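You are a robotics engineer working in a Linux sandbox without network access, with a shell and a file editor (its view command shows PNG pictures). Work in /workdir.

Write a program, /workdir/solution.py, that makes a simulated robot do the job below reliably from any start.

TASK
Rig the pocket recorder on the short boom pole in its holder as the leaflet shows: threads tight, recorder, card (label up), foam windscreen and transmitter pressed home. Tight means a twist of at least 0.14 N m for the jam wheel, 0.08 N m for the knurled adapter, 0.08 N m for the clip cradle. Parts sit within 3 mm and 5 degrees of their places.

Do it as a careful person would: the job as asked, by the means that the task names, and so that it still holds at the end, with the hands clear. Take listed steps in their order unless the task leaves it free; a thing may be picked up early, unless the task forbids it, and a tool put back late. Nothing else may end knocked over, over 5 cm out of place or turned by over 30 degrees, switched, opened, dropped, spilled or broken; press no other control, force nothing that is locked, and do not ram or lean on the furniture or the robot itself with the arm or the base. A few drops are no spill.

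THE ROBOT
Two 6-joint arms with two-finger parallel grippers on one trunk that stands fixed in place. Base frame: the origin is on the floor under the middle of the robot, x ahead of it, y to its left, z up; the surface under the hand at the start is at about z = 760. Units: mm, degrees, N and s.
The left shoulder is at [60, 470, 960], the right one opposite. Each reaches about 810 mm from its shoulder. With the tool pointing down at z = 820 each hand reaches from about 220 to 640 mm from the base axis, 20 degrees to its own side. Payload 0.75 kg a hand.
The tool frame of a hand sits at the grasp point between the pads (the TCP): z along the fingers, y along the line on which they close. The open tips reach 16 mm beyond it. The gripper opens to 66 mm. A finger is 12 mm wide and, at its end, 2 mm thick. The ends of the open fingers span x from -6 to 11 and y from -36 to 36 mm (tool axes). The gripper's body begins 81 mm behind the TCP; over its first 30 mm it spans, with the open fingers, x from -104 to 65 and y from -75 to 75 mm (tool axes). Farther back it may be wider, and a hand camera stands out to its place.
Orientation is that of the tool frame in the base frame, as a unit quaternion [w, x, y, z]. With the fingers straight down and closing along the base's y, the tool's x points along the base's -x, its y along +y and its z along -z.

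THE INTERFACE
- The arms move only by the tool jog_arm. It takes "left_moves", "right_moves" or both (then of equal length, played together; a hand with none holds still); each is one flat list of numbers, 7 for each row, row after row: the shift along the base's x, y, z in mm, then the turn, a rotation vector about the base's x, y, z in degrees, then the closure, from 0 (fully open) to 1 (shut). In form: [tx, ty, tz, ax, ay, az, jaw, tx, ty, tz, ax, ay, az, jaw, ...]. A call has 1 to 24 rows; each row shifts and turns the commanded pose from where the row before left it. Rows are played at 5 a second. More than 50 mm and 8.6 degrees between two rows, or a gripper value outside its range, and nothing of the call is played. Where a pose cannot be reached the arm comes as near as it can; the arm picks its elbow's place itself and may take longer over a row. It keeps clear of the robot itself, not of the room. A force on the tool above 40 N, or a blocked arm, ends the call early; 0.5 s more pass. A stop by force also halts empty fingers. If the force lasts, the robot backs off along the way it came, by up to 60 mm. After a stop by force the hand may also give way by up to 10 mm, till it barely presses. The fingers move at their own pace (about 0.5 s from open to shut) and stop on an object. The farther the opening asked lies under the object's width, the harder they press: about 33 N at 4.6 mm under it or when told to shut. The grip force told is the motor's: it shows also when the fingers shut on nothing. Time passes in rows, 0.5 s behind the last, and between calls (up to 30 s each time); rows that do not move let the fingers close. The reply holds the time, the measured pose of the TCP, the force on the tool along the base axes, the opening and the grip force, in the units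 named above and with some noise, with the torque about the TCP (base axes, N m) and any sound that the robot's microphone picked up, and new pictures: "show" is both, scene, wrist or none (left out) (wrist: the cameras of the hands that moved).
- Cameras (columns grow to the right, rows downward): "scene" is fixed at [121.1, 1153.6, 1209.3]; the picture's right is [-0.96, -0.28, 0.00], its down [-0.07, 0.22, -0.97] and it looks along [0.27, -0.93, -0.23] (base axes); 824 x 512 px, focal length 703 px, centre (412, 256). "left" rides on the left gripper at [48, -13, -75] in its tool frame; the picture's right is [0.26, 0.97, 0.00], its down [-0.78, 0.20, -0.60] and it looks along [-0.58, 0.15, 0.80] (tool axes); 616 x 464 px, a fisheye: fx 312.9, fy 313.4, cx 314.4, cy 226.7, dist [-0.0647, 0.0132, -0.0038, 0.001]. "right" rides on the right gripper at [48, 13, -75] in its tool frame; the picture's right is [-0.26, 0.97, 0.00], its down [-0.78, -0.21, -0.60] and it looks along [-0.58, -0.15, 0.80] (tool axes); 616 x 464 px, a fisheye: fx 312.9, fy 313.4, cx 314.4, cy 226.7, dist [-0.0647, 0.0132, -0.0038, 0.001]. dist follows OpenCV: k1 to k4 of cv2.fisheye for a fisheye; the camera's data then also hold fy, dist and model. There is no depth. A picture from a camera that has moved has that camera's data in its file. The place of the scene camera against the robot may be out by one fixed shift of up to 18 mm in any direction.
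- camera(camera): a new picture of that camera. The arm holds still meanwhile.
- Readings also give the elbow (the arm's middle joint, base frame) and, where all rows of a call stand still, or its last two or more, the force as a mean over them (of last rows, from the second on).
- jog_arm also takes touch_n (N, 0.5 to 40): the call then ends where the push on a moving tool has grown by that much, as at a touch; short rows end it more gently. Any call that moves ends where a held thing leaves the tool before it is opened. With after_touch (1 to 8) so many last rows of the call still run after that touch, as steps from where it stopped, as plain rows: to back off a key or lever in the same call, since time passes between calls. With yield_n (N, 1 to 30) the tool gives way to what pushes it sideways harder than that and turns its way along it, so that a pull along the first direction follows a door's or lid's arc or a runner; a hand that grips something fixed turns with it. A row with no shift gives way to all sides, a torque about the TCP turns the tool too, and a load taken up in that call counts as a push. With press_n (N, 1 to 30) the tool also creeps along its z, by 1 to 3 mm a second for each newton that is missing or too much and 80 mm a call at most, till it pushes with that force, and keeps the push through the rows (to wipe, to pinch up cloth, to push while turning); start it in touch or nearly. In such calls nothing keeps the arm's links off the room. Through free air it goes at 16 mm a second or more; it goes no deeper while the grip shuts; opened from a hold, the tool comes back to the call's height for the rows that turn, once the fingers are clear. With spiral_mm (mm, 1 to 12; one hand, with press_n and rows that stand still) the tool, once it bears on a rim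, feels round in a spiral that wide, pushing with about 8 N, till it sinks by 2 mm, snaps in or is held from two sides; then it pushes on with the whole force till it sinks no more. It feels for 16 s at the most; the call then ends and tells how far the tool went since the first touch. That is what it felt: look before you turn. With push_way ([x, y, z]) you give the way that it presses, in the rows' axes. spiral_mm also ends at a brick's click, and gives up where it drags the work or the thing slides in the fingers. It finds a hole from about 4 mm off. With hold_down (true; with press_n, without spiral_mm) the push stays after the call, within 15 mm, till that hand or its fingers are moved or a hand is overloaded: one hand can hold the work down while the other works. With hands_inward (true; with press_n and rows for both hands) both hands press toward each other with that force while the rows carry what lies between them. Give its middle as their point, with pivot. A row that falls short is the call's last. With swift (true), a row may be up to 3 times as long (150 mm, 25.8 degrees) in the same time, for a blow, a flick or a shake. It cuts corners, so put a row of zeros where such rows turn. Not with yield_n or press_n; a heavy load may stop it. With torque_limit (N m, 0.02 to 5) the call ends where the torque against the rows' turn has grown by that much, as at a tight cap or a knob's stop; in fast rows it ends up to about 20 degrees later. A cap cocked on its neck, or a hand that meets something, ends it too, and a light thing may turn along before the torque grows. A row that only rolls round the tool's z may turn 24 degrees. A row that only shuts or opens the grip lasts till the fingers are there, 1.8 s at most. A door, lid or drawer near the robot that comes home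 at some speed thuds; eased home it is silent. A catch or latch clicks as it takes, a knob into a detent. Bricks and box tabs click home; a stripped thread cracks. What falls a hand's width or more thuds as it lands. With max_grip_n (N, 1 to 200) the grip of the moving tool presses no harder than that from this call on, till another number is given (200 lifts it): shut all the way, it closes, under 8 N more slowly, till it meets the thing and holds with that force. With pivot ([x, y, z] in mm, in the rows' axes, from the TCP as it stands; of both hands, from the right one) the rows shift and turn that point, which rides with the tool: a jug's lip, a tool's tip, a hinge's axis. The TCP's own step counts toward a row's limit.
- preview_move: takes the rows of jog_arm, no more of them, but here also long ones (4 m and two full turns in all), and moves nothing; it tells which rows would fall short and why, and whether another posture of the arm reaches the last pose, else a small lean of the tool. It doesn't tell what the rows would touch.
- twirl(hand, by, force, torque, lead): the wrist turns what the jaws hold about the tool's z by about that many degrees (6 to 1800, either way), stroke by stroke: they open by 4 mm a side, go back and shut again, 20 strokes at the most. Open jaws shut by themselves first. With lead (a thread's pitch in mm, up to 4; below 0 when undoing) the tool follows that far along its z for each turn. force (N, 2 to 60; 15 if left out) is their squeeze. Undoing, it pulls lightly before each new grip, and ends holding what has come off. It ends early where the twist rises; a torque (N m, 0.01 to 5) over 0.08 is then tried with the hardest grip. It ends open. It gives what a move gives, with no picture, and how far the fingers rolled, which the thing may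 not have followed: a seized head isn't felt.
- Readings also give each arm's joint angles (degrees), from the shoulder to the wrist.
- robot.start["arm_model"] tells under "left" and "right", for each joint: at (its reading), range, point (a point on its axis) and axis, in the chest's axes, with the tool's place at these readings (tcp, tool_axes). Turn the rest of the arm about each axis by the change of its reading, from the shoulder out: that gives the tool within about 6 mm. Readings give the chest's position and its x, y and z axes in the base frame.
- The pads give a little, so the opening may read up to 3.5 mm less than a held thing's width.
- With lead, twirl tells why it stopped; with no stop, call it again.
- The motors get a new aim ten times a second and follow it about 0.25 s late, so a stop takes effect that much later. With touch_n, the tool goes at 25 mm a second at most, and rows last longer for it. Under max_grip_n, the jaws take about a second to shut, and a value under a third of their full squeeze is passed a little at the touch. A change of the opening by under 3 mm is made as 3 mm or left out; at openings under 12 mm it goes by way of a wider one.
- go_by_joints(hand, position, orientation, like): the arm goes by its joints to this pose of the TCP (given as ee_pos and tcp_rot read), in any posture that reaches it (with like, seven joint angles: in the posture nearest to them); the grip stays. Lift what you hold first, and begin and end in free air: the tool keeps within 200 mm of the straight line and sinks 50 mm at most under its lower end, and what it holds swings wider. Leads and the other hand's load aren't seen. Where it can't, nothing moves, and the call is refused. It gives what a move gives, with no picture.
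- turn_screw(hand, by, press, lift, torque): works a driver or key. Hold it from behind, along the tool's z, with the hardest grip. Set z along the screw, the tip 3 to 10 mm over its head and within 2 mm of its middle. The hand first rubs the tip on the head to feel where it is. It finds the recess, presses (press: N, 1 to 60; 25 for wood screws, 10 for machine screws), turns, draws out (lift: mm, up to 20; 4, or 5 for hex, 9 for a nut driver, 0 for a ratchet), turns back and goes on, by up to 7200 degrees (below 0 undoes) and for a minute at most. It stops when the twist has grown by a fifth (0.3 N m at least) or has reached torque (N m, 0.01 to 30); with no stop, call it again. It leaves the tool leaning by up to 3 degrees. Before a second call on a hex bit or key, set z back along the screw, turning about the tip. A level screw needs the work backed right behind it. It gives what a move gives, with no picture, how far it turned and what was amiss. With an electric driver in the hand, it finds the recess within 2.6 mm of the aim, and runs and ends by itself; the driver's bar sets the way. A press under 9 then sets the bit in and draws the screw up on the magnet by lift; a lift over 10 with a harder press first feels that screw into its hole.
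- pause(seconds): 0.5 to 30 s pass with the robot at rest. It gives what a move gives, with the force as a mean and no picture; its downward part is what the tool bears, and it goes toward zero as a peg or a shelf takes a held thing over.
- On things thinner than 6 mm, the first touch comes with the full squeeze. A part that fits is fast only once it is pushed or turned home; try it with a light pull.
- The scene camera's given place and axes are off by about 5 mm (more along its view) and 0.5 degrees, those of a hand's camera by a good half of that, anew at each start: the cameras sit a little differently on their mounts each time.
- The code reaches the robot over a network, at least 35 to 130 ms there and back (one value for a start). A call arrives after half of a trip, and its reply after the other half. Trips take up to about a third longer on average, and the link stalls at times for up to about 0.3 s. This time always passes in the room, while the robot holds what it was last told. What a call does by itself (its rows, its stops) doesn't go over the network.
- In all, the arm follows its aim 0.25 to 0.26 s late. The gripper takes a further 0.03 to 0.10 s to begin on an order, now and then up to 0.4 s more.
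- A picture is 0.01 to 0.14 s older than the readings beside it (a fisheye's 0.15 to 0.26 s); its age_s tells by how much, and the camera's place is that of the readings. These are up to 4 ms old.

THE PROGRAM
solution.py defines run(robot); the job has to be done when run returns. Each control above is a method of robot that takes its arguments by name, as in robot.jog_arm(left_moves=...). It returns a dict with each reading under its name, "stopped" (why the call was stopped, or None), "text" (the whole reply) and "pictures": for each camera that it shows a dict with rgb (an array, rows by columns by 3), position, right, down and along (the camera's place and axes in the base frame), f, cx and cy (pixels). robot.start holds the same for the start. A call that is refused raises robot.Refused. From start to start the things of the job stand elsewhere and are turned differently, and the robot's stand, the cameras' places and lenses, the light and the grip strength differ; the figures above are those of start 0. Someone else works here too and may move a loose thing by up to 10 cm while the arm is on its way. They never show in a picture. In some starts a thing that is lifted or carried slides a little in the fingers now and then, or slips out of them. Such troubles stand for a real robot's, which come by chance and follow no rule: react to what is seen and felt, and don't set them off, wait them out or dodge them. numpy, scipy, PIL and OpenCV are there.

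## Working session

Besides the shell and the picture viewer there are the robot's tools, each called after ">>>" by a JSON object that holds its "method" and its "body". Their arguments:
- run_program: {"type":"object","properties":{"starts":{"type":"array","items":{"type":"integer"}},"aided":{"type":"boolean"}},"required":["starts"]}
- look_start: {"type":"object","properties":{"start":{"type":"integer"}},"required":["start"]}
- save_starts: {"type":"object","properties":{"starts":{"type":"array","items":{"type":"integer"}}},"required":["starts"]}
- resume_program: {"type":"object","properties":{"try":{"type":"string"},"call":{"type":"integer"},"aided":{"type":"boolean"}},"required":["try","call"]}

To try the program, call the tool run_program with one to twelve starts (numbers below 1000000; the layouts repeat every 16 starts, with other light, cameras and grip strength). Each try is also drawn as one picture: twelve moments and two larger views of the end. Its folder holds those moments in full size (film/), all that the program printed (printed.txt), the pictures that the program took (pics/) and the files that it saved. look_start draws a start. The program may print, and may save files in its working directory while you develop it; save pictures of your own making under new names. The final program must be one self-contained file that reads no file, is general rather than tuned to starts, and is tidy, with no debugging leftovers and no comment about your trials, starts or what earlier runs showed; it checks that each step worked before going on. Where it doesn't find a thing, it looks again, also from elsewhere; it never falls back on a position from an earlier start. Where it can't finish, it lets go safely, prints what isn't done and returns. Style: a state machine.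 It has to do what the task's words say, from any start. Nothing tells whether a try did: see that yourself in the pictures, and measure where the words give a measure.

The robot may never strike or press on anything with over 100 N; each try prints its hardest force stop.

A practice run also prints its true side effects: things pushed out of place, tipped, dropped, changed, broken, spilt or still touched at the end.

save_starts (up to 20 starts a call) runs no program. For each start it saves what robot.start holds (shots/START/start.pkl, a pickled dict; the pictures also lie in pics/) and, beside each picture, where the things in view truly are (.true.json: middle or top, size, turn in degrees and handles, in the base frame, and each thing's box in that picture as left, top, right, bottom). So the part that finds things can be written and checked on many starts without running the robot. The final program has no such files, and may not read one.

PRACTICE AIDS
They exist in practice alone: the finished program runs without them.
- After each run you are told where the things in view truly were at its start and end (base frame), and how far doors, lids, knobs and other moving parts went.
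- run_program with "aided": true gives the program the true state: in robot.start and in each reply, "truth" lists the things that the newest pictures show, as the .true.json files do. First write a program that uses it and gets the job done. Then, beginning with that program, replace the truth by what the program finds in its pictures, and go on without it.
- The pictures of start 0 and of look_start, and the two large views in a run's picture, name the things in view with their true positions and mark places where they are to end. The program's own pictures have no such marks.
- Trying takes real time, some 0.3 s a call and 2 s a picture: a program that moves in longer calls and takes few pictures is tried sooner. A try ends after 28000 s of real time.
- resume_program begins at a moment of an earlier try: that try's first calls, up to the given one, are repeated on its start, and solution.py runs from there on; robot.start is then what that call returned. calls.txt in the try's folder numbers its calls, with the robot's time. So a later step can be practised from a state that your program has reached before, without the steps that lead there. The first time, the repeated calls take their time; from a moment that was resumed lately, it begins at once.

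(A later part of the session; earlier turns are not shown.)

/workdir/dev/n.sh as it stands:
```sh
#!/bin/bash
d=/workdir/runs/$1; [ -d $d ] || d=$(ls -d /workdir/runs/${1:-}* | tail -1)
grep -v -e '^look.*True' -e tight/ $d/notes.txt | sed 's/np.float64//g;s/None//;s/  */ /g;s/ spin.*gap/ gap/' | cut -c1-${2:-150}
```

>>> {"method": "run_program", "body": {"starts": [99,100,101,102,103,104,105,106,107,108,109,110], "aided": true}}

```text
start 99: the program ran to its end; ended at 1384 s after 921 calls; force stops 0; side effects: none; picture: runs/057_start99/film.png
truly, at the start (base frame, mm): jam wheel middle [368.0, -124.0, 776.0], turned 106.0 degrees; knurled adapter middle [397.0, -190.0, 780.0], turned 5.0 degrees; clip cradle middle [360.0, 206.0, 791.0], turned -140.0 degrees; pocket recorder middle [391.0, -541.0, 786.0], turned 76.0 degrees; recorder card middle [338.0, -430.0, 789.0], turned -90.0 degrees; foam windscreen middle [488.0, -450.0, 792.0], turned -90.0 degrees; plug-in transmitter middle [325.0, -310.0, 779.0], turned -90.0 degrees; short boom pole middle [488.0, 7.0, 821.0], turned 180.0 degrees; work board middle [413.0, -150.0, 773.0], turned -90.0 degrees; fur windscreen middle [657.0, -197.0, 812.0], turned 14.0 degrees
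truly, at the end (base frame, mm): jam wheel middle [490.0, -150.0, 861.0], turned 122.0 degrees; knurled adapter middle [490.0, -150.0, 878.0], turned -83.0 degrees; clip cradle middle [490.0, -147.0, 902.0], turned 180.0 degrees; pocket recorder middle [490.0, -158.0, 918.0], turned 180.0 degrees; recorder card middle [471.0, -182.0, 919.0], turned 90.0 degrees; foam windscreen middle [489.0, -239.0, 918.0], turned 180.0 degrees; plug-in transmitter middle [490.0, -90.0, 922.0], turned 180.0 degrees; rail clamp middle [620.0, -680.0, 798.0], slid to -0.0 (shut -35.0, open 135.0); clapperboard middle [663.0, 554.0, 770.0], turned -79.0 degrees
truly, parts that move: rail clamp slides from -35 (shut) to 135 (open) mm: -0 at the start, -0 to -0 on the way, -0 at the end; lock wheel turns from 0 (shut) to 180 (open) degrees: 0 at the start, 0 to 0 on the way, 0 at the end; cable tie strap turns from 0 (shut) to 80 (open) degrees: -0 at the start, -0 to -0 on the way, -0 at the end; card flap turns from 0 (shut) to 140 (open) degrees: 0.9 at the start, 0.9 to 0.9 on the way, 0.9 at the end; desk stand clutch turns from 0 (shut) to 120 (open) degrees: 0 at the start, 0 to 0 on the way, 0 at the end; desk stand column slides from 0 (shut) to 65 (open) mm: -0 at the start, -0 to -0 on the way, -0 at the end; red wing screw turns from 0 (shut) to 120 (open) degrees: 0 at the start, 0 to 0 on the way, 0 at the end; menu key slides from 0 (shut) to 1 (open) mm: -0 at the start, -0 to -0 on the way, -0 at the end
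The recorder is rigged.

start 100: the program ran to its end; ended at 1890 s after 1247 calls; force stops 0; side effects: none; picture: runs/057_start100/film.png
truly, at the start (base frame, mm): jam wheel middle [335.0, 183.0, 776.0], turned -141.0 degrees; knurled adapter middle [260.0, 136.0, 780.0], turned 18.0 degrees; clip cradle middle [276.0, 324.0, 791.0], turned -11.0 degrees; pocket recorder middle [414.0, -220.0, 786.0], turned 142.0 degrees; recorder card middle [288.0, -330.0, 789.0], turned -90.0 degrees; foam windscreen middle [438.0, -350.0, 792.0], turned -90.0 degrees; plug-in transmitter middle [275.0, -210.0, 779.0], turned -90.0 degrees; short boom pole middle [438.0, 108.0, 821.0], turned -180.0 degrees; work board middle [363.0, -50.0, 773.0], turned -90.0 degrees; fur windscreen middle [570.0, -73.0, 812.0], turned 12.0 degrees; leaflet middle [624.0, 291.0, 893.0], turned -88.0 degrees; card flap middle [672.0, -116.0, 836.0], turned to 0.9 degrees (shut 0.0, open 140.0); audio recorder middle [659.0, -105.0, 801.0], turned 12.0 degrees; lock wheel middle [676.0, -54.0, 800.0], turned to 0.0 degrees (shut 0.0, open 180.0); recorder cradle middle [683.0, -100.0, 800.0], turned 12.0 degrees; microphone cable middle [714.0, 1.0, 810.0]
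truly, at the end (base frame, mm): jam wheel middle [440.0, -49.0, 861.0], turned -168.0 degrees; knurled adapter middle [440.0, -49.0, 878.0], turned 165.0 degrees; clip cradle middle [440.0, -47.0, 902.0], turned 178.0 degrees; pocket recorder middle [440.0, -58.0, 918.0], turned 177.0 degrees; recorder card middle [420.0, -80.0, 919.0], turned 87.0 degrees; foam windscreen middle [436.0, -138.0, 918.0], turned 177.0 degrees; plug-in transmitter middle [443.0, 11.0, 922.0], turned 178.0 degrees; rail clamp middle [570.0, -580.0, 798.0], slid to -0.0 (shut -35.0, open 135.0); red wing screw middle [570.0, -637.0, 796.0], turned to 0.0 degrees (shut 0.0, open 120.0); desk stand clutch middle [610.0, -810.0, 886.0], turned to 0.0 degrees (shut 0.0, open 120.0); desk stand column middle [610.0, -810.0, 868.0], slid to -0.0 (shut 0.0, open 65.0); clapperboard middle [603.0, 677.0, 770.0], turned -81.0 degrees; leaflet middle [624.0, 291.0, 893.0], turned -88.0 degrees
truly, parts that move: card flap turns from 0 (shut) to 140 (open) degrees: 0.9 at the start, 0.9 to 0.9 on the way, 0.9 at the end; lock wheel turns from 0 (shut) to 180 (open) degrees: 0 at the start, 0 to 0 on the way, 0 at the end; rail clamp slides from -35 (shut) to 135 (open) mm: -0 at the start, -0 to -0 on the way, -0 at the end; red wing screw turns from 0 (shut) to 120 (open) degrees: 0 at the start, 0 to 0 on the way, 0 at the end; desk stand clutch turns from 0 (shut) to 120 (open) degrees: 0 at the start, 0 to 0 on the way, 0 at the end; desk stand column slides from 0 (shut) to 65 (open) mm: -0 at the start, -0 to -0 on the way, -0 at the end; cable tie strap turns from 0 (shut) to 80 (open) degrees: -0 at the start, -0 to -0 on the way, -0 at the end; small lock collar turns from 0 (shut) to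 120 (open) degrees: 0 at the start, 0 to 0 on the way, 0 at the end
start the adapter: the adapter has slid in the fingers
start the cradle: the cradle slipped out of the fingers
start the cradle: the cradle slipped out of the fingers
start the cradle: the cradle has slid in the fingers
The recorder is rigged.

start 101: the program ran to its end; ended at 1875 s after 1203 calls; force stops 0; side effects: none; picture: runs/057_start101/film.png
truly, at the start (base frame, mm): jam wheel middle [310.0, 80.0, 776.0], turned -45.0 degrees; knurled adapter middle [401.0, 350.0, 780.0], turned 24.0 degrees; clip cradle middle [346.0, 280.0, 790.0], turned -90.0 degrees; pocket recorder middle [344.0, -36.0, 786.0], turned -72.0 degrees; recorder card middle [338.0, -280.0, 789.0], turned -90.0 degrees; foam windscreen middle [488.0, -300.0, 792.0], turned -90.0 degrees; plug-in transmitter middle [325.0, -160.0, 779.0], turned -90.0 degrees; work board middle [413.0, 0.0, 773.0], turned -90.0 degrees; short boom pole middle [488.0, 157.0, 821.0], turned 180.0 degrees; fur windscreen middle [615.0, -88.0, 812.0], turned 10.0 degrees; leaflet middle [680.0, 275.0, 893.0], turned -90.0 degrees; card flap middle [715.0, -133.0, 836.0], turned to 0.9 degrees (shut 0.0, open 140.0); audio recorder middle [703.0, -122.0, 801.0], turned 10.0 degrees
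truly, at the end (base frame, mm): jam wheel middle [489.0, 0.0, 861.0], turned -2.0 degrees; knurled adapter middle [489.0, 0.0, 878.0], turned 13.0 degrees; clip cradle middle [489.0, 2.0, 902.0], turned -179.0 degrees; pocket recorder middle [489.0, -9.0, 918.0], turned -180.0 degrees; recorder card middle [471.0, -33.0, 919.0], turned 90.0 degrees; foam windscreen middle [490.0, -89.0, 918.0], turned -180.0 degrees; plug-in transmitter middle [489.0, 59.0, 922.0], turned 180.0 degrees; rail clamp middle [620.0, -530.0, 798.0], slid to -0.0 (shut -35.0, open 135.0); desk stand clutch middle [660.0, -760.0, 886.0], turned to 0.0 degrees (shut 0.0, open 120.0); desk stand column middle [660.0, -760.0, 868.0], slid to -0.0 (shut 0.0, open 65.0)
truly, parts that move: card flap turns from 0 (shut) to 140 (open) degrees: 0.9 at the start, 0.9 to 0.9 on the way, 0.9 at the end; rail clamp slides from -35 (shut) to 135 (open) mm: -0 at the start, -0 to -0 on the way, -0 at the end; desk stand clutch turns from 0 (shut) to 120 (open) degrees: 0 at the start, 0 to 0 on the way, 0 at the end; desk stand column slides from 0 (shut) to 65 (open) mm: -0 at the start, -0 to -0 on the way, -0 at the end; lock wheel turns from 0 (shut) to 180 (open) degrees: 0 at the start, 0 to 0 on the way, 0 at the end; level rocker turns from 0 (shut) to 8 (open) degrees: -0 at the start, -0 to -0 on the way, -0 at the end; cable tie strap turns from 0 (shut) to 80 (open) degrees: -0 at the start, -0 to -0 on the way, -0 at the end; red wing screw turns from 0 (shut) to 120 (open) degrees: 0 at the start, 0 to 0 on the way, 0 at the end
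The recorder is rigged.

start 102: the program ran to its end; ended at 1368 s after 929 calls; force stops 0; side effects: none; picture: runs/057_start102/film.png
truly, at the start (base frame, mm): jam wheel middle [323.0, -220.0, 776.0], turned -96.0 degrees; knurled adapter middle [352.0, 64.0, 780.0], turned 8.0 degrees; clip cradle middle [359.0, 142.0, 790.0], turned -86.0 degrees; pocket recorder middle [469.0, -306.0, 786.0], turned 23.0 degrees; recorder card middle [338.0, -430.0, 789.0], turned -90.0 degrees; foam windscreen middle [488.0, -450.0, 792.0], turned -90.0 degrees; plug-in transmitter middle [325.0, -310.0, 779.0], turned -90.0 degrees; short boom pole middle [488.0, 7.0, 821.0], turned 180.0 degrees; work board middle [413.0, -150.0, 773.0], turned -90.0 degrees; fur windscreen middle [625.0, -177.0, 812.0], turned 11.0 degrees
truly, at the end (base frame, mm): jam wheel middle [489.0, -150.0, 861.0], turned 154.0 degrees; knurled adapter middle [489.0, -150.0, 878.0], turned -175.0 degrees; clip cradle middle [489.0, -147.0, 902.0], turned -180.0 degrees; pocket recorder middle [489.0, -158.0, 918.0], turned 180.0 degrees; recorder card middle [471.0, -181.0, 919.0], turned 90.0 degrees; foam windscreen middle [489.0, -238.0, 918.0], turned 180.0 degrees; plug-in transmitter middle [490.0, -90.0, 922.0], turned 180.0 degrees; rail clamp middle [620.0, -680.0, 798.0], slid to -0.0 (shut -35.0, open 135.0); clapperboard middle [668.0, 573.0, 770.0], turned -82.0 degrees
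truly, parts that move: rail clamp slides from -35 (shut) to 135 (open) mm: -0 at the start, -0 to -0 on the way, -0 at the end; big lock collar turns from 0 (shut) to 120 (open) degrees: 0 at the start, 0 to 0 on the way, 0 at the end; cable tie strap turns from 0 (shut) to 80 (open) degrees: -0 at the start, -0 to -0 on the way, -0 at the end; small lock collar turns from 0 (shut) to 120 (open) degrees: 0 at the start, 0 to 0 on the way, 0 at the end; level rocker turns from 0 (shut) to 8 (open) degrees: -0 at the start, -0 to -0 on the way, -0 at the end; lock wheel turns from 0 (shut) to 180 (open) degrees: 0 at the start, 0 to 0 on the way, 0 at the end; red wing screw turns from 0 (shut) to 120 (open) degrees: 0 at the start, 0 to 0 on the way, 0 at the end; record key slides from 0 (shut) to 1 (open) mm: -0 at the start, -0 to -0 on the way, -0 at the end
The recorder is rigged.

start 103: the program ran to its end; ended at 829 s after 490 calls; force stops 0; side effects: none; picture: runs/057_start103/film.png
truly, at the start (base frame, mm): jam wheel middle [325.0, 307.0, 776.0], turned -74.0 degrees; knurled adapter middle [328.0, 252.0, 780.0], turned -84.0 degrees; clip cradle middle [361.0, 25.0, 791.0], turned 137.0 degrees; pocket recorder middle [416.0, -212.0, 786.0], turned -152.0 degrees; recorder card middle [338.0, -330.0, 789.0], turned -90.0 degrees; foam windscreen middle [488.0, -350.0, 792.0], turned -90.0 degrees; plug-in transmitter middle [325.0, -210.0, 779.0], turned -90.0 degrees; short boom pole middle [488.0, 107.0, 821.0], turned 180.0 degrees; work board middle [413.0, -50.0, 773.0], turned -90.0 degrees; leaflet middle [680.0, 268.0, 893.0], turned -90.0 degrees; fur windscreen middle [617.0, -95.0, 812.0], turned 10.0 degrees
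truly, at the end (base frame, mm): jam wheel middle [488.0, -51.0, 861.0], turned 148.0 degrees; knurled adapter middle [421.0, 73.0, 780.0], turned -140.0 degrees; clip cradle middle [360.0, 25.0, 791.0], turned 136.0 degrees; pocket recorder middle [416.0, -212.0, 786.0], turned -152.0 degrees; recorder card middle [338.0, -330.0, 789.0], turned -90.0 degrees; foam windscreen middle [488.0, -350.0, 792.0], turned -90.0 degrees; plug-in transmitter middle [325.0, -210.0, 779.0], turned -90.0 degrees; rail clamp middle [620.0, -580.0, 798.0], slid to -0.0 (shut -35.0, open 135.0); red wing screw middle [620.0, -637.0, 796.0], turned to 0.0 degrees (shut 0.0, open 120.0)
truly, parts that move: rail clamp slides from -35 (shut) to 135 (open) mm: -0 at the start, -0 to -0 on the way, -0 at the end; desk stand clutch turns from 0 (shut) to 120 (open) degrees: 0 at the start, 0 to 0 on the way, 0 at the end; clapper stick turns from 0 (shut) to 45 (open) degrees: 0 at the start, 0 to 0 on the way, 0 at the end; cable tie strap turns from 0 (shut) to 80 (open) degrees: -0 at the start, -0 to -0 on the way, -0 at the end; small lock collar turns from 0 (shut) to 120 (open) degrees: 0 at the start, 0 to 0 on the way, 0 at the end; big lock collar turns from 0 (shut) to 120 (open) degrees: 0 at the start, 0 to 0 on the way, 0 at the end; lock wheel turns from 0 (shut) to 180 (open) degrees: 0 at the start, 0 to 0 on the way, 0 at the end; card flap turns from 0 (shut) to 140 (open) degrees: 0.9 at the start, 0.9 to 0.9 on the way, 0.9 at the end
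start the wheel: the wheel has slid in the fingers
start the adapter: the adapter is no longer where it was
start the adapter: the adapter is no longer where it was
start the adapter: the adapter is no longer where it was
start the adapter: the adapter is no longer where it was
start the adapter: the adapter is no longer where it was
start the adapter: the adapter slipped out of the fingers
Not done: start the adapter, tighten the adapter, start the cradle, tighten the cradle, set in the recorder, press the recorder home, set in the card, press the card home, set on the foam, press the foam home, set in the transmitter, press the transmitter home, leave the rig tight

start 104: the program ran to its end; ended at 1515 s after 1007 calls; force stops 0; side effects: none; picture: runs/057_start104/film.png
truly, at the start (base frame, mm): jam wheel middle [312.0, 169.0, 776.0], turned -129.0 degrees; knurled adapter middle [401.0, 98.0, 780.0], turned -113.0 degrees; clip cradle middle [356.0, 304.0, 791.0], turned -153.0 degrees; pocket recorder middle [449.0, -101.0, 786.0], turned -105.0 degrees; recorder card middle [338.0, -180.0, 789.0], turned -90.0 degrees; foam windscreen middle [488.0, -200.0, 792.0], turned -90.0 degrees; plug-in transmitter middle [325.0, -60.0, 779.0], turned -90.0 degrees; work board middle [413.0, 100.0, 773.0], turned -90.0 degrees; short boom pole middle [488.0, 258.0, 821.0], turned -180.0 degrees; fur windscreen middle [652.0, 58.0, 812.0], turned 14.0 degrees; leaflet middle [690.0, 424.0, 893.0], turned -86.0 degrees; card flap middle [756.0, 20.0, 836.0], turned to 0.9 degrees (shut 0.0, open 140.0); audio recorder middle [743.0, 30.0, 801.0], turned 14.0 degrees
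truly, at the end (base frame, mm): jam wheel middle [488.0, 100.0, 861.0], turned 112.0 degrees; clip cradle middle [488.0, 102.0, 902.0], turned 180.0 degrees; pocket recorder middle [488.0, 91.0, 918.0], turned -180.0 degrees; recorder card middle [470.0, 67.0, 919.0], turned 90.0 degrees; foam windscreen middle [488.0, 11.0, 918.0], turned -180.0 degrees; plug-in transmitter middle [487.0, 159.0, 922.0], turned -180.0 degrees; desk stand clutch middle [660.0, -660.0, 886.0], turned to 0.0 degrees (shut 0.0, open 120.0); desk stand column middle [660.0, -660.0, 868.0], slid to -0.0 (shut 0.0, open 65.0); rail clamp middle [620.0, -430.0, 798.0], slid to -0.0 (shut -35.0, open 135.0); short boom pole middle [488.0, 257.0, 821.0], turned 180.0 degrees; leaflet middle [690.0, 424.0, 893.0], turned -86.0 degrees; desk stand middle [660.0, -660.0, 816.0], turned -90.0 degrees
truly, parts that move: card flap turns from 0 (shut) to 140 (open) degrees: 0.9 at the start, 0.9 to 0.9 on the way, 0.9 at the end; desk stand clutch turns from 0 (shut) to 120 (open) degrees: 0 at the start, 0 to 0 on the way, 0 at the end; red wing screw turns from 0 (shut) to 120 (open) degrees: 0 at the start, 0 to 0 on the way, 0 at the end; desk stand column slides from 0 (shut) to 65 (open) mm: -0 at the start, -0 to -0 on the way, -0 at the end; rail clamp slides from -35 (shut) to 135 (open) mm: -0 at the start, -0 to -0 on the way, -0 at the end; clapper stick turns from 0 (shut) to 45 (open) degrees: 0 at the start, 0 to 0 on the way, 0 at the end; lock wheel turns from 0 (shut) to 180 (open) degrees: 0 at the start, 0 to 0 on the way, 0 at the end; stop key slides from 0 (shut) to 1 (open) mm: -0 at the start, -0 to -0 on the way, -0 at the end
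The recorder is rigged.

start 105: the program ran to its end; ended at 1446 s after 963 calls; force stops 0; side effects: none; picture: runs/057_start105/film.png
truly, at the start (base frame, mm): jam wheel middle [324.0, -268.0, 776.0], turned 143.0 degrees; knurled adapter middle [305.0, -195.0, 780.0], turned 99.0 degrees; clip cradle middle [312.0, 143.0, 791.0], turned -40.0 degrees; pocket recorder middle [398.0, -386.0, 786.0], turned 71.0 degrees; recorder card middle [288.0, -480.0, 789.0], turned -90.0 degrees; foam windscreen middle [438.0, -500.0, 792.0], turned -90.0 degrees; plug-in transmitter middle [275.0, -360.0, 779.0], turned -90.0 degrees; short boom pole middle [438.0, -42.0, 821.0], turned -180.0 degrees; work board middle [363.0, -200.0, 773.0], turned -90.0 degrees; fur windscreen middle [565.0, -288.0, 812.0], turned 10.0 degrees; leaflet middle [630.0, 75.0, 893.0], turned -90.0 degrees; card flap middle [665.0, -333.0, 836.0], turned to 0.9 degrees (shut 0.0, open 140.0); audio recorder middle [653.0, -322.0, 801.0], turned 10.0 degrees; lock wheel middle [671.0, -271.0, 800.0], turned to 0.0 degrees (shut 0.0, open 180.0); recorder cradle middle [677.0, -317.0, 800.0], turned 10.0 degrees
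truly, at the end (base frame, mm): jam wheel middle [439.0, -200.0, 861.0], turned 112.0 degrees; knurled adapter middle [439.0, -200.0, 878.0], turned 144.0 degrees; clip cradle middle [439.0, -197.0, 902.0], turned 180.0 degrees; pocket recorder middle [439.0, -208.0, 918.0], turned 180.0 degrees; recorder card middle [420.0, -232.0, 919.0], turned 90.0 degrees; foam windscreen middle [439.0, -289.0, 918.0], turned 180.0 degrees; plug-in transmitter middle [439.0, -140.0, 922.0], turned -180.0 degrees; rail clamp middle [570.0, -730.0, 798.0], slid to -0.0 (shut -35.0, open 135.0); clapperboard middle [620.0, 461.0, 770.0], turned -83.0 degrees; fur windscreen middle [565.0, -288.0, 812.0], turned 10.0 degrees; level rocker middle [638.0, -322.0, 837.0], turned to -0.0 degrees (shut 0.0, open 8.0); work board middle [363.0, -200.0, 773.0], turned -90.0 degrees; record key middle [660.0, -345.0, 821.0], slid to -0.0 (shut 0.0, open 1.0)
truly, parts that move: card flap turns from 0 (shut) to 140 (open) degrees: 0.9 at the start, 0.9 to 0.9 on the way, 0.9 at the end; lock wheel turns from 0 (shut) to 180 (open) degrees: 0 at the start, 0 to 0 on the way, 0 at the end; rail clamp slides from -35 (shut) to 135 (open) mm: -0 at the start, -0 to -0 on the way, -0 at the end; clapper stick turns from 0 (shut) to 45 (open) degrees: 0 at the start, 0 to 0 on the way, 0 at the end; cable tie strap turns from 0 (shut) to 80 (open) degrees: -0 at the start, -0 to -0 on the way, -0 at the end; desk stand clutch turns from 0 (shut) to 120 (open) degrees: 0 at the start, 0 to 0 on the way, 0 at the end; red wing screw turns from 0 (shut) to 120 (open) degrees: 0 at the start, 0 to 0 on the way, 0 at the end; play key slides from 0 (shut) to 1 (open) mm: -0 at the start, -0 to -0 on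 the way, -0 at the end
The recorder is rigged.

start 106: the program ran to its end; ended at 1425 s after 961 calls; force stops 0; side effects: none; picture: runs/057_start106/film.png
truly, at the start (base frame, mm): jam wheel middle [312.0, -226.0, 776.0], turned -165.0 degrees; knurled adapter middle [267.0, -158.0, 780.0], turned 52.0 degrees; clip cradle middle [338.0, 187.0, 791.0], turned 3.0 degrees; pocket recorder middle [373.0, -333.0, 786.0], turned -9.0 degrees; recorder card middle [288.0, -430.0, 789.0], turned -90.0 degrees; foam windscreen middle [438.0, -450.0, 792.0], turned -90.0 degrees; plug-in transmitter middle [275.0, -310.0, 779.0], turned -90.0 degrees; short boom pole middle [438.0, 7.0, 821.0], turned 180.0 degrees; work board middle [363.0, -150.0, 773.0], turned -90.0 degrees; leaflet middle [625.0, 139.0, 893.0], turned -89.0 degrees; fur windscreen middle [565.0, -225.0, 812.0], turned 11.0 degrees; card flap middle [666.0, -269.0, 836.0], turned to 0.9 degrees (shut 0.0, open 140.0); audio recorder middle [654.0, -258.0, 801.0], turned 11.0 degrees
truly, at the end (base frame, mm): jam wheel middle [439.0, -150.0, 861.0], turned -157.0 degrees; knurled adapter middle [439.0, -150.0, 878.0], turned 165.0 degrees; clip cradle middle [439.0, -147.0, 902.0], turned 180.0 degrees; pocket recorder middle [439.0, -158.0, 918.0], turned -180.0 degrees; recorder card middle [420.0, -182.0, 919.0], turned 90.0 degrees; foam windscreen middle [439.0, -239.0, 918.0], turned -180.0 degrees; plug-in transmitter middle [439.0, -90.0, 922.0], turned 180.0 degrees; rail clamp middle [570.0, -680.0, 798.0], slid to -0.0 (shut -35.0, open 135.0)
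truly, parts that move: card flap turns from 0 (shut) to 140 (open) degrees: 0.9 at the start, 0.9 to 0.9 on the way, 0.9 at the end; rail clamp slides from -35 (shut) to 135 (open) mm: -0 at the start, -0 to -0 on the way, -0 at the end; big lock collar turns from 0 (shut) to 120 (open) degrees: 0 at the start, 0 to 0 on the way, 0 at the end; lock wheel turns from 0 (shut) to 180 (open) degrees: 0 at the start, 0 to 0 on the way, 0 at the end; cable tie strap turns from 0 (shut) to 80 (open) degrees: -0 at the start, -0 to -0 on the way, -0 at the end; red wing screw turns from 0 (shut) to 120 (open) degrees: 0 at the start, 0 to 0 on the way, 0 at the end; menu key slides from 0 (shut) to 1 (open) mm: -0 at the start, -0 to -0 on the way, -0 at the end; level rocker turns from 0 (shut) to 8 (open) degrees: -0 at the start, -0 to -0 on the way, -0 at the end
start the cradle: the cradle slipped out of the fingers
set in the recorder: the recorder slipped out of the fingers
The recorder is rigged.

start 107: the program ran to its end; ended at 1459 s after 960 calls; force stops 0; side effects: none; picture: runs/057_start107/film.png
truly, at the start (base frame, mm): jam wheel middle [293.0, -74.0, 776.0], turned -134.0 degrees; knurled adapter middle [325.0, -160.0, 780.0], turned -6.0 degrees; clip cradle middle [284.0, 64.0, 790.0], turned -56.0 degrees; pocket recorder middle [380.0, -333.0, 786.0], turned -177.0 degrees; recorder card middle [288.0, -480.0, 789.0], turned -90.0 degrees; foam windscreen middle [438.0, -500.0, 792.0], turned -90.0 degrees; plug-in transmitter middle [275.0, -360.0, 779.0], turned -90.0 degrees; clapperboard middle [600.0, 476.0, 770.0], turned -81.0 degrees; fur windscreen middle [572.0, -275.0, 812.0], turned 12.0 degrees;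 work board middle [363.0, -200.0, 773.0], turned -90.0 degrees; level rocker middle [646.0, -307.0, 837.0], turned to -0.0 degrees (shut 0.0, open 8.0); record key middle [669.0, -329.0, 821.0], slid to -0.0 (shut 0.0, open 1.0); card flap middle [674.0, -316.0, 836.0], turned to 0.9 degrees (shut 0.0, open 140.0); audio recorder middle [661.0, -306.0, 801.0], turned 12.0 degrees; play key middle [668.0, -329.0, 801.0], slid to -0.0 (shut 0.0, open 1.0); clapper stick middle [708.0, 493.0, 769.0], turned to 0.0 degrees (shut 0.0, open 45.0)
truly, at the end (base frame, mm): jam wheel middle [439.0, -200.0, 861.0], turned -137.0 degrees; knurled adapter middle [439.0, -200.0, 878.0], turned -175.0 degrees; clip cradle middle [439.0, -198.0, 902.0], turned -179.0 degrees; pocket recorder middle [439.0, -209.0, 918.0], turned -180.0 degrees; recorder card middle [421.0, -232.0, 919.0], turned 90.0 degrees; foam windscreen middle [440.0, -289.0, 918.0], turned -180.0 degrees; plug-in transmitter middle [439.0, -141.0, 922.0], turned -180.0 degrees; rail clamp middle [570.0, -730.0, 798.0], slid to -0.0 (shut -35.0, open 135.0); clapperboard middle [600.0, 476.0, 770.0], turned -81.0 degrees; fur windscreen middle [572.0, -275.0, 812.0], turned 12.0 degrees; work board middle [363.0, -200.0, 773.0], turned -90.0 degrees; level rocker middle [646.0, -307.0, 837.0], turned to -0.0 degrees (shut 0.0, open 8.0)
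truly, parts that move: level rocker turns from 0 (shut) to 8 (open) degrees: -0 at the start, -0 to -0 on the way, -0 at the end; record key slides from 0 (shut) to 1 (open) mm: -0 at the start, -0 to -0 on the way, -0 at the end; card flap turns from 0 (shut) to 140 (open) degrees: 0.9 at the start, 0.9 to 0.9 on the way, 0.9 at the end; play key slides from 0 (shut) to 1 (open) mm: -0 at the start, -0 to -0 on the way, -0 at the end; clapper stick turns from 0 (shut) to 45 (open) degrees: 0 at the start, 0 to 0 on the way, 0 at the end; rail clamp slides from -35 (shut) to 135 (open) mm: -0 at the start, -0 to -0 on the way, -0 at the end; big lock collar turns from 0 (shut) to 120 (open) degrees: 0 at the start, 0 to 0 on the way, 0 at the end; small lock collar turns from 0 (shut) to 120 (open) degrees: 0 at the start, 0 to 0 on the way, 0 at the end
The recorder is rigged.

start 108: the program ran to its end; ended at 1803 s after 1172 calls; force stops 0; side effects: none; picture: runs/057_start108/film.png
truly, at the start (base frame, mm): jam wheel middle [363.0, -15.0, 776.0], turned 65.0 degrees; knurled adapter middle [400.0, -200.0, 780.0], turned -104.0 degrees; clip cradle middle [359.0, 91.0, 791.0], turned 55.0 degrees; pocket recorder middle [332.0, -249.0, 786.0], turned -8.0 degrees; recorder card middle [338.0, -480.0, 789.0], turned -90.0 degrees; foam windscreen middle [488.0, -500.0, 792.0], turned -90.0 degrees; plug-in transmitter middle [325.0, -360.0, 779.0], turned -90.0 degrees; short boom pole middle [488.0, -43.0, 821.0], turned 180.0 degrees; fur windscreen middle [625.0, -252.0, 812.0], turned 11.0 degrees; work board middle [413.0, -200.0, 773.0], turned -90.0 degrees; level rocker middle [699.0, -285.0, 837.0], turned to -0.0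 degrees (shut 0.0, open 8.0); record key middle [722.0, -308.0, 821.0], slid to -0.0 (shut 0.0, open 1.0); card flap middle [727.0, -295.0, 836.0], turned to 0.9 degrees (shut 0.0, open 140.0); audio recorder middle [714.0, -284.0, 801.0], turned 12.0 degrees; rail clamp middle [620.0, -730.0, 798.0], slid to -0.0 (shut -35.0, open 135.0); recorder cradle middle [738.0, -279.0, 800.0], turned 12.0 degrees
truly, at the end (base frame, mm): jam wheel middle [492.0, -200.0, 861.0], turned 160.0 degrees; knurled adapter middle [492.0, -200.0, 878.0], turned 167.0 degrees; clip cradle middle [492.0, -197.0, 902.0], turned -179.0 degrees; pocket recorder middle [492.0, -208.0, 918.0], turned -180.0 degrees; recorder card middle [473.0, -232.0, 919.0], turned 90.0 degrees; foam windscreen middle [492.0, -288.0, 918.0], turned -180.0 degrees; plug-in transmitter middle [491.0, -140.0, 922.0], turned -180.0 degrees; rail clamp middle [620.0, -730.0, 798.0], slid to -0.0 (shut -35.0, open 135.0); red wing screw middle [620.0, -787.0, 796.0], turned to 0.0 degrees (shut 0.0, open 120.0); clapperboard middle [661.0, 498.0, 770.0], turned -82.0 degrees
truly, parts that move: level rocker turns from 0 (shut) to 8 (open) degrees: -0 at the start, -0 to -0 on the way, -0 at the end; record key slides from 0 (shut) to 1 (open) mm: -0 at the start, -0 to -0 on the way, -0 at the end; card flap turns from 0 (shut) to 140 (open) degrees: 0.9 at the start, 0.9 to 0.9 on the way, 0.9 at the end; rail clamp slides from -35 (shut) to 135 (open) mm: -0 at the start, -0 to -0 on the way, -0 at the end; red wing screw turns from 0 (shut) to 120 (open) degrees: 0 at the start, 0 to 0 on the way, 0 at the end; clapper stick turns from 0 (shut) to 45 (open) degrees: 0 at the start, 0 to 0 on the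 way, 0 at the end; cable tie strap turns from 0 (shut) to 80 (open) degrees: -0 at the start, -0 to -0 on the way, -0 at the end; lock wheel turns from 0 (shut) to 180 (open) degrees: 0 at the start, 0 to 0 on the way, 0 at the end
set in the recorder: the recorder slipped out of the fingers
set in the recorder: the recorder is no longer where it was
press the card home: the card is not home
press the card home: the card is not home
The recorder is rigged.

start 109: the program ran to its end; ended at 1505 s after 968 calls; force stops 0; side effects: none; picture: runs/057_start109/film.png
truly, at the start (base frame, mm): jam wheel middle [305.0, 82.0, 776.0], turned 114.0 degrees; knurled adapter middle [329.0, -155.0, 780.0], turned 38.0 degrees; clip cradle middle [299.0, 224.0, 791.0], turned 101.0 degrees; pocket recorder middle [384.0, -534.0, 786.0], turned -73.0 degrees; recorder card middle [288.0, -430.0, 789.0], turned -90.0 degrees; foam windscreen middle [438.0, -450.0, 792.0], turned -90.0 degrees; plug-in transmitter middle [275.0, -310.0, 779.0], turned -90.0 degrees; short boom pole middle [438.0, 7.0, 821.0], turned 180.0 degrees; work board middle [363.0, -150.0, 773.0], turned -90.0 degrees; leaflet middle [641.0, 124.0, 893.0], turned -88.0 degrees; fur windscreen middle [592.0, -241.0, 812.0], turned 12.0 degrees; card flap middle [694.0, -282.0, 836.0], turned to 0.9 degrees (shut 0.0, open 140.0); record key middle [689.0, -294.0, 821.0], slid to -0.0 (shut 0.0, open 1.0); audio recorder middle [681.0, -271.0, 801.0], turned 12.0 degrees; play key middle [688.0, -295.0, 801.0], slid to -0.0 (shut 0.0, open 1.0); stop key middle [687.0, -295.0, 781.0], slid to -0.0 (shut 0.0, open 1.0)
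truly, at the end (base frame, mm): jam wheel middle [439.0, -150.0, 861.0], turned 36.0 degrees; knurled adapter middle [439.0, -150.0, 878.0], turned 171.0 degrees; clip cradle middle [439.0, -147.0, 902.0], turned 179.0 degrees; pocket recorder middle [439.0, -158.0, 918.0], turned 180.0 degrees; recorder card middle [420.0, -182.0, 919.0], turned 90.0 degrees; foam windscreen middle [439.0, -238.0, 918.0], turned 180.0 degrees; plug-in transmitter middle [440.0, -90.0, 922.0], turned 180.0 degrees; rail clamp middle [570.0, -680.0, 798.0], slid to -0.0 (shut -35.0, open 135.0); clapperboard middle [615.0, 510.0, 770.0], turned -81.0 degrees
truly, parts that move: card flap turns from 0 (shut) to 140 (open) degrees: 0.9 at the start, 0.9 to 0.9 on the way, 0.9 at the end; record key slides from 0 (shut) to 1 (open) mm: -0 at the start, -0 to -0 on the way, -0 at the end; play key slides from 0 (shut) to 1 (open) mm: -0 at the start, -0 to -0 on the way, -0 at the end; stop key slides from 0 (shut) to 1 (open) mm: -0 at the start, -0 to -0 on the way, -0 at the end; rail clamp slides from -35 (shut) to 135 (open) mm: -0 at the start, -0 to -0 on the way, -0 at the end; clapper stick turns from 0 (shut) to 45 (open) degrees: 0 at the start, 0 to 0 on the way, 0 at the end; big lock collar turns from 0 (shut) to 120 (open) degrees: 0 at the start, 0 to 0 on the way, 0 at the end; small lock collar turns from 0 (shut) to 120 (open) degrees: 0 at the start, 0 to 0 on the way, 0 at the end
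The recorder is rigged.

start 110: the program ran to its end; ended at 1763 s after 1138 calls; force stops 0; side effects: none; picture: runs/057_start110/film.png
truly, at the start (base frame, mm): jam wheel middle [326.0, 4.0, 776.0], turned -43.0 degrees; knurled adapter middle [478.0, -138.0, 780.0], turned 137.0 degrees; clip cradle middle [352.0, 209.0, 791.0], turned 108.0 degrees; pocket recorder middle [358.0, -99.0, 786.0], turned -139.0 degrees; recorder card middle [338.0, -330.0, 789.0], turned -90.0 degrees; foam windscreen middle [488.0, -350.0, 792.0], turned -90.0 degrees; plug-in transmitter middle [325.0, -210.0, 779.0], turned -90.0 degrees; short boom pole middle [488.0, 107.0, 821.0], turned 180.0 degrees; work board middle [413.0, -50.0, 773.0], turned -90.0 degrees; leaflet middle [691.0, 239.0, 893.0], turned -87.0 degrees; fur windscreen middle [644.0, -126.0, 812.0], turned 13.0 degrees
truly, at the end (base frame, mm): jam wheel middle [489.0, -50.0, 861.0], turned 3.0 degrees; knurled adapter middle [489.0, -50.0, 878.0], turned 114.0 degrees; clip cradle middle [489.0, -47.0, 902.0], turned -179.0 degrees; pocket recorder middle [490.0, -58.0, 918.0], turned -179.0 degrees; recorder card middle [472.0, -82.0, 919.0], turned 90.0 degrees; foam windscreen middle [490.0, -138.0, 918.0], turned -179.0 degrees; plug-in transmitter middle [489.0, 10.0, 922.0], turned -180.0 degrees; rail clamp middle [620.0, -580.0, 798.0], slid to -0.0 (shut -35.0, open 135.0); desk stand clutch middle [660.0, -810.0, 886.0], turned to 0.0 degrees (shut 0.0, open 120.0); desk stand column middle [660.0, -810.0, 868.0], slid to -0.0 (shut 0.0, open 65.0)
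truly, parts that move: rail clamp slides from -35 (shut) to 135 (open) mm: -0 at the start, -0 to -0 on the way, -0 at the end; red wing screw turns from 0 (shut) to 120 (open) degrees: 0 at the start, 0 to 0 on the way, 0 at the end; desk stand clutch turns from 0 (shut) to 120 (open) degrees: 0 at the start, 0 to 0 on the way, 0 at the end; desk stand column slides from 0 (shut) to 65 (open) mm: -0 at the start, -0 to -0 on the way, -0 at the end; clapper stick turns from 0 (shut) to 45 (open) degrees: 0 at the start, 0 to 0 on the way, 0 at the end; lock wheel turns from 0 (shut) to 180 (open) degrees: 0 at the start, 0 to 0 on the way, 0 at the end; cable tie strap turns from 0 (shut) to 80 (open) degrees: -0 at the start, -0 to -0 on the way, -0 at the end; card flap turns from 0 (shut) to 140 (open) degrees: 0.9 at the start, 0.9 to 0.9 on the way, 0.9 at the end
start the adapter: the adapter slipped out of the fingers
start the cradle: the cradle slipped out of the fingers
start the cradle: the cradle has slid in the fingers
The recorder is rigged.
```

```bash
cd /workdir/dev; ./n.sh 057_start103 220 | head -120
```

```text
CHECKPOINT 0 find the parts
holder [75.1 -0.1 1.2] 0.54 12
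stock wheel (array([-88.4, 358.8, 0. ]), 0.74)
stock transmitter (array([ -61.6, -160.5, 8. ]), 0.75)
stock cradle (array([-58.3, 69.3, 2.7]), 0.68)
stock recorder (array([ 3.3, -162.3, -0.3]), 0.76)
stock foam (array([ 50.6, -301.4, 21.1]), 0.67)
stock adapter (array([-74.3, 299.7, 9.1]), 0.76)
stock card (array([ -75.3, -280.3, -0.9]), 0.58)
CHECKPOINT 39 start the wheel
stud [75.3 0.2 0.2] 0.65
find wheel 239 (array([-88.5, 359.1, 0.4]), array([-0., -0., 1.]), 0.83, 'TRUTH [-0.4 2.1 -0. ] tilt 0/0')
plan wheel left grip [ 0.6 -0.3 -0.8] [-0.7 0.4 -0.6] 47.0 direct 
refit wheel [ 0.2 -0.1 -0.3 -0.3 -1.2 1.5] 0.72 1.0 TRUTH [-0.4 2. -0.3] tilt 0/0
take wheel [-0.5 -0.5 0. 0.1 0.1 -0.3] [-3. 1.7 2.6]
inspect wheel [ 5.8 -3.3 1.4 2.1 7.6 0.3] 0.65 0.79 45.6 TRUTH [ 2.5 -4. 0.9] tilt 7/1
TROUBLE 62 start the wheel the wheel has slid in the fingers 
inspect wheel [ 4.7 -2.8 -0.2 -0.9 1.1 0.1] 0.59 0.82 45.6 TRUTH [-8.5 -7.2 -1.1] tilt 12/5
 TRUE jam wheel [322.0, 321.0, 776.0] -136.0 0
CHECKPOINT 77 start the wheel
stud [75.4 0.4 -0. ] 0.7
find wheel 241 (array([-91.5, 373.3, 0.2]), array([0., 0., 1.]), 0.9, 'TRUTH [-0.4 2.3 -0.2] tilt 0/0')
plan wheel left grip [ 0.3 -0.6 -0.8] [-0.4 0.7 -0.6] 47.0 direct 
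refit wheel [-0.3 0.2 0.3 -0.8 -0.4 0.6] 0.81 1.0 TRUTH [-0.5 1.8 0.1] tilt 0/0
take wheel [ 0.6 0.1 -0.2 -0.1 0.1 -0.3] [ 1. -1.6 2.2]
inspect wheel [-0.2 0.4 0.3 0.2 0.1 0. ] 0.51 0.83 46.4 TRUTH [-0.8 1.8 0.1] tilt 0/0
inspect wheel [-0.3 0.5 0. 0.2 0.2 0. ] 0.67 0.83 46.4 TRUTH [-1.4 1.1 1.6] tilt 0/1
over c 111 part [ 75.1 -0.9 106.1] tilt 0.5 yaw 44.8 F [ 2.3 -2.5 0.1] gap 46.4
inspect wheel [ 0.1 -0.1 -0. 0.1 -0.1 -0. ] 0.74 0.84 46.4 TRUTH [-0.6 0.7 1. ] tilt 0/1
plunged c 114 part [ 75.9 -0.9 102.1] tilt 0.3 yaw 44.8 F [-4.4 7.6 3.2] gap 46.4
inspect wheel [-0. 0.1 0. 0.1 0.1 -0. ] 0.71 0.84 46.4 TRUTH [-1.3 0.6 1.5] tilt 0/1
plunged c 117 part [ 75.2 -0. 101.5] tilt 0.7 yaw 45.0 F [-5.6 7. 3.8] gap 46.4
inspect wheel [-0. 0. 0. -0. 0.2 -0. ] 0.67 0.83 46.4 TRUTH [-1.4 0.9 1.2] tilt 0/0
plunged c 120 part [ 76.2 -1.8 102.2] tilt 0.2 yaw 44.9 F [ 4.4 -7.1 -0.3] gap 46.4
inspect wheel [-0.1 0.1 0. 0. -0.1 -0. ] 0.66 0.83 46.4 TRUTH [-0.8 0.3 1.1] tilt 0/1
over c 131 part [ 75.2 0.3 105.9] tilt 0.3 yaw 45.2 F [-2.7 3.3 0.1] gap 46.4
inspect wheel [ 0. 0. 0. 0.1 -0. 0. ] 0.71 0.83 46.4 TRUTH [-1.2 0.7 1.9] tilt 0/1
plunged c 134 part [ 75.5 -0. 101.9] tilt 0.3 yaw 45.0 F [-5.7 8.9 4.9] gap 46.4
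inspect wheel [-0. 0.1 -0. 1.1 0.6 -0. ] 0.69 0.83 46.0 TRUTH [-1.2 0.5 1.3] tilt 1/1
plunged c 137 part [ 75.3 -0.2 101.5] tilt 1.1 yaw 45.1 F [-4.1 3. 6.7] gap 46.0
inspect wheel [-0.2 0.3 0. 2.1 1.1 -0. ] 0.67 0.83 46.0 TRUTH [-0.8 0.9 1.4] tilt 3/4
plunged c 140 part [74.3 0.3 96.7] tilt 4.0 yaw 45.1 F [ 0.6 -3.1 -1.6] gap 46.0
sunk c 141 part [74.4 0.7 92.7] tilt 0.2 yaw 45.0 F [ 4.2 -8. 1.8] gap 46.0
seated c 142 part [74.6 0.5 92.5] tilt 0.2 yaw 45.0 F [-0.3 -1. 8.6] gap 46.0
seated c 143 part [74.6 0.5 92.5] tilt 0.1 yaw 45.1 F [-9.3 10.5 10.2] gap 46.0
turned c 144 part [75.9 2. 92. ] tilt 0.2 yaw -15.3 F [-11.1 11.5 8.6] gap 46.0
inspect wheel [ 0.2 -0.4 -0.4 -1.1 -0.4 -0. ] 0.76 0.84 46.0 TRUTH [0.4 1. 0.5] tilt 0/0
pulled c 147 part [75.5 1.1 92. ] tilt 0.9 yaw -15.5 F [ 4.7 -5.9 -6.5] gap 46.0
 TRUE jam wheel [488.0, -51.0, 867.0] 87.0 0
CHECKPOINT 152 tighten the wheel
height wheel [75.6 0.8 92. ] -13.6 0.78
sweep wheel right 16 lean 30
friction [0.02 0.05 0.08 0.01 0.01 0.07]
stroke 175 1260 [ 0 -9 -8] 46.8 
stroke 182 1140 [ -2 -16 -6] 46.4 
stroke 189 1020 [ -3 -11 9] 46.4 
stroke 196 900 [1 2 0] 46.4 
stroke 203 780 [-4 -1 3] 46.4 
stroke 210 660 [-4 6 -8] 46.4 
stroke 217 540 [-6 -2 -5] 46.4 
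stroke 224 420 [-4 -5 -1] 46.0 
stroke 231 300 [-1 -4 -1] 46.0 
stroke 238 180 [-5 -3 -5] 46.0 
stroke 253 60 [ 0 1 0 -6 -2 4 0 5 -2 3 -11] 45.6 
stroke 265 7 [-11 1 5 10 14 8 33] 45.6 
height wheel [75.5 -0.2 85.8] 0.2 0.74
 TRUE jam wheel [488.0, -51.0, 861.0] 148.0 0
CHECKPOINT 275 start the adapter
stud [75.8 -0. -0. ] 0.7
find adapter 240 (array([-75.3, 297.1, 8.4]), array([-0., 1., -0.]), 0.61, 'TRUTH [-0.3 1.5 -0.6] tilt 90/90')
plan adapter left grip [ 0. -0.9 0.3] [0. 0.3 0.9] 18.0 relay (array([-77.4, 345.9, 9.1]), array([0., 1., 0.]))
refit adapter [-0.2 0.2 0. 0.2 0.2 -0. ] 0.61 1.0 TRUTH [-0.2 1.6 -0.5] tilt 90/90
take adapter [ 1. 1.1 -0.2 -0.2 0.1 0. ] [1.3 0.2 2.1]
inspect adapter [-0.1 -0.6 -1. 0.8 0.1 0. ] 0.56 0.56 16.4 TRUTH [ 0.2 1.9 -2.1] tilt 91/90
inspect adapter [-0.2 -0.1 -0.1 1.5 0. -0. ] 0.63 0.58 16.8 TRUTH [ 0.2 0.7 -2.2] tilt 91/89
find adapter 240 (array([-77.9, 348.7, 9.1]), array([-0., 1., -0.]), 0.7, 'TRUTH [-0.4 2.5 0. ] tilt 90/90')
plan adapter left grip [ 0. -0.7 -0.7] [-0. 0.7 -0.7] 18.0 relay (array([-123.3, 135. , 0. ]), array([0., 0., 1.]))
refit adapter [ 0.2 0.1 0.1 -0.2 -0.5 0.1] 0.7 1.0 TRUTH [-0.5 2.6 0.1] tilt 90/90
take adapter [-1.4 0.3 -0.4 -0. 0.3 0.5] [-4.1 0.5 4. ]
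inspect adapter [-0.2 0.3 -0.5 -1.7 -0.2 -0. ] 0.6 0.66 16.8 TRUTH [-0.8 2. 0.2] tilt 88/89
inspect adapter [-0.1 0.5 0.1 1.3 -0.5 0. ] 0.63 0.68 16.8 TRUTH [-0.3 1.6 0.5] tilt 2/2
find adapter 240 (array([-119.6, 131.8, 0.3]), array([-0., 0., 1.]), 0.74, 'TRUTH [-0.7 0.9 0.1] tilt 0/0')
plan adapter right grip [-0. -0.3 -0.9] [ 0. 0.9 -0.3] 18.0 direct 
refit adapter [-0.1 0. -0.1 -0.5 -0. -1.4] 0.3 1.0 TRUTH [-0.7 0.8 -0. ] tilt 0/0
TROUBLE 348 start the adapter the adapter is no longer where it was 
 TRUE knurled adapter [294.0, 81.0, 783.0] 69.0 0
CHECKPOINT 353 start the adapter
stud [75.8 -0. -0.2] 0.63
find adapter 241 (array([-119.7, 131.8, 0.2]), array([-0., -0., 1.]), 0.59, 'TRUTH [-0.7 0.8 -0. ] tilt 0/0')
plan adapter right grip [ 0.3 0. -0.9] [-0.9 0. -0.3] 18.0 direct 
refit adapter [-0.1 -0.1 0.1 -0.2 -0.2 -0.9] 0.32 1.0 TRUTH [-0.7 0.7 0.1] tilt 0/0
TROUBLE 372 start the adapter the adapter is no longer where it was 
 TRUE knurled adapter [294.0, 81.0, 783.0] 69.0 0
CHECKPOINT 377 start the adapter
stud [75.5 -0. 0.3] 0.73
find adapter 241 (array([-119.7, 131.8, 0.1]), array([-0., -0., 1.]), 0.58, 'TRUTH [-0.8 0.8 -0.1] tilt 0/0')
plan adapter right grip [ 0.3 0. -0.9] [-0.9 0. -0.3] 18.0 direct 
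refit adapter [ 0. 0.1 -0. 0.4 -0.5 1.2] 0.31 1.0 TRUTH [-0.8 0.8 -0.2] tilt 0/0
TROUBLE 396 start the adapter the adapter is no longer where it was 
 TRUE knurled adapter [294.0, 81.0, 783.0] 69.0 0
CHECKPOINT 401 start the adapter
stud [75.5 -0.3 0.3] 0.76
find adapter 241 (array([-119.6, 131.9, 0.1]), array([-0., -0., 1.]), 0.4, 'TRUTH [-0.7 0.9 -0.1] tilt 0/0')
find adapter 241 (array([-119.6, 131.9, 0.1]), array([-0., -0., 1.]), 0.4, 'TRUTH [-0.7 0.9 -0.1] tilt 0/0')
plan adapter right grip [ 0.3 -0.2 -0.9] [-0.8 0.5 -0.3] 18.0 direct 
refit adapter [-0.1 0.1 0. -0.1 -0.3 -0.7] 0.33 1.0 TRUTH [-0.7 0.7 -0.1] tilt 0/0
TROUBLE 423 start the adapter the adapter is no longer where it was 
 TRUE knurled adapter [294.0, 81.0, 783.0] 69.0 0
CHECKPOINT 428 start the adapter
stud [75.5 -0.2 0.1] 0.73
find adapter 241 (array([-119.6, 131.8, 0.3]), array([ 0., -0., 1.]), 0.56, 'TRUTH [-0.7 0.9 0.1] tilt 0/0')
plan adapter right grip [ 0. 0.3 -0.9] [-0. -0.9 -0.3] 18.0 direct 
refit adapter [-0.1 0. -0.1 0.4 0.3 -1.2] 0.31 1.0 TRUTH [-0.7 0.8 -0. ] tilt 0/0
TROUBLE 450 start the adapter the adapter is no longer where it was 
 TRUE knurled adapter [294.0, 81.0, 783.0] 69.0 0
CHECKPOINT 455 start the adapter
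stud [75.7 -0.1 -0.2] 0.68
find adapter 241 (array([-119.6, 131.9, 0.3]), array([ 0., -0., 1.]), 0.37, 'TRUTH [-0.5 0.9 0.1] tilt 0/0')
find adapter 241 (array([-119.6, 131.9, 0.3]), array([ 0., -0., 1.]), 0.37, 'TRUTH [-0.5 0.9 0.1] tilt 0/0')
plan adapter right grip [-0.3 0.2 -0.9] [ 0.8 -0.5 -0.3] 18.0 direct 
```

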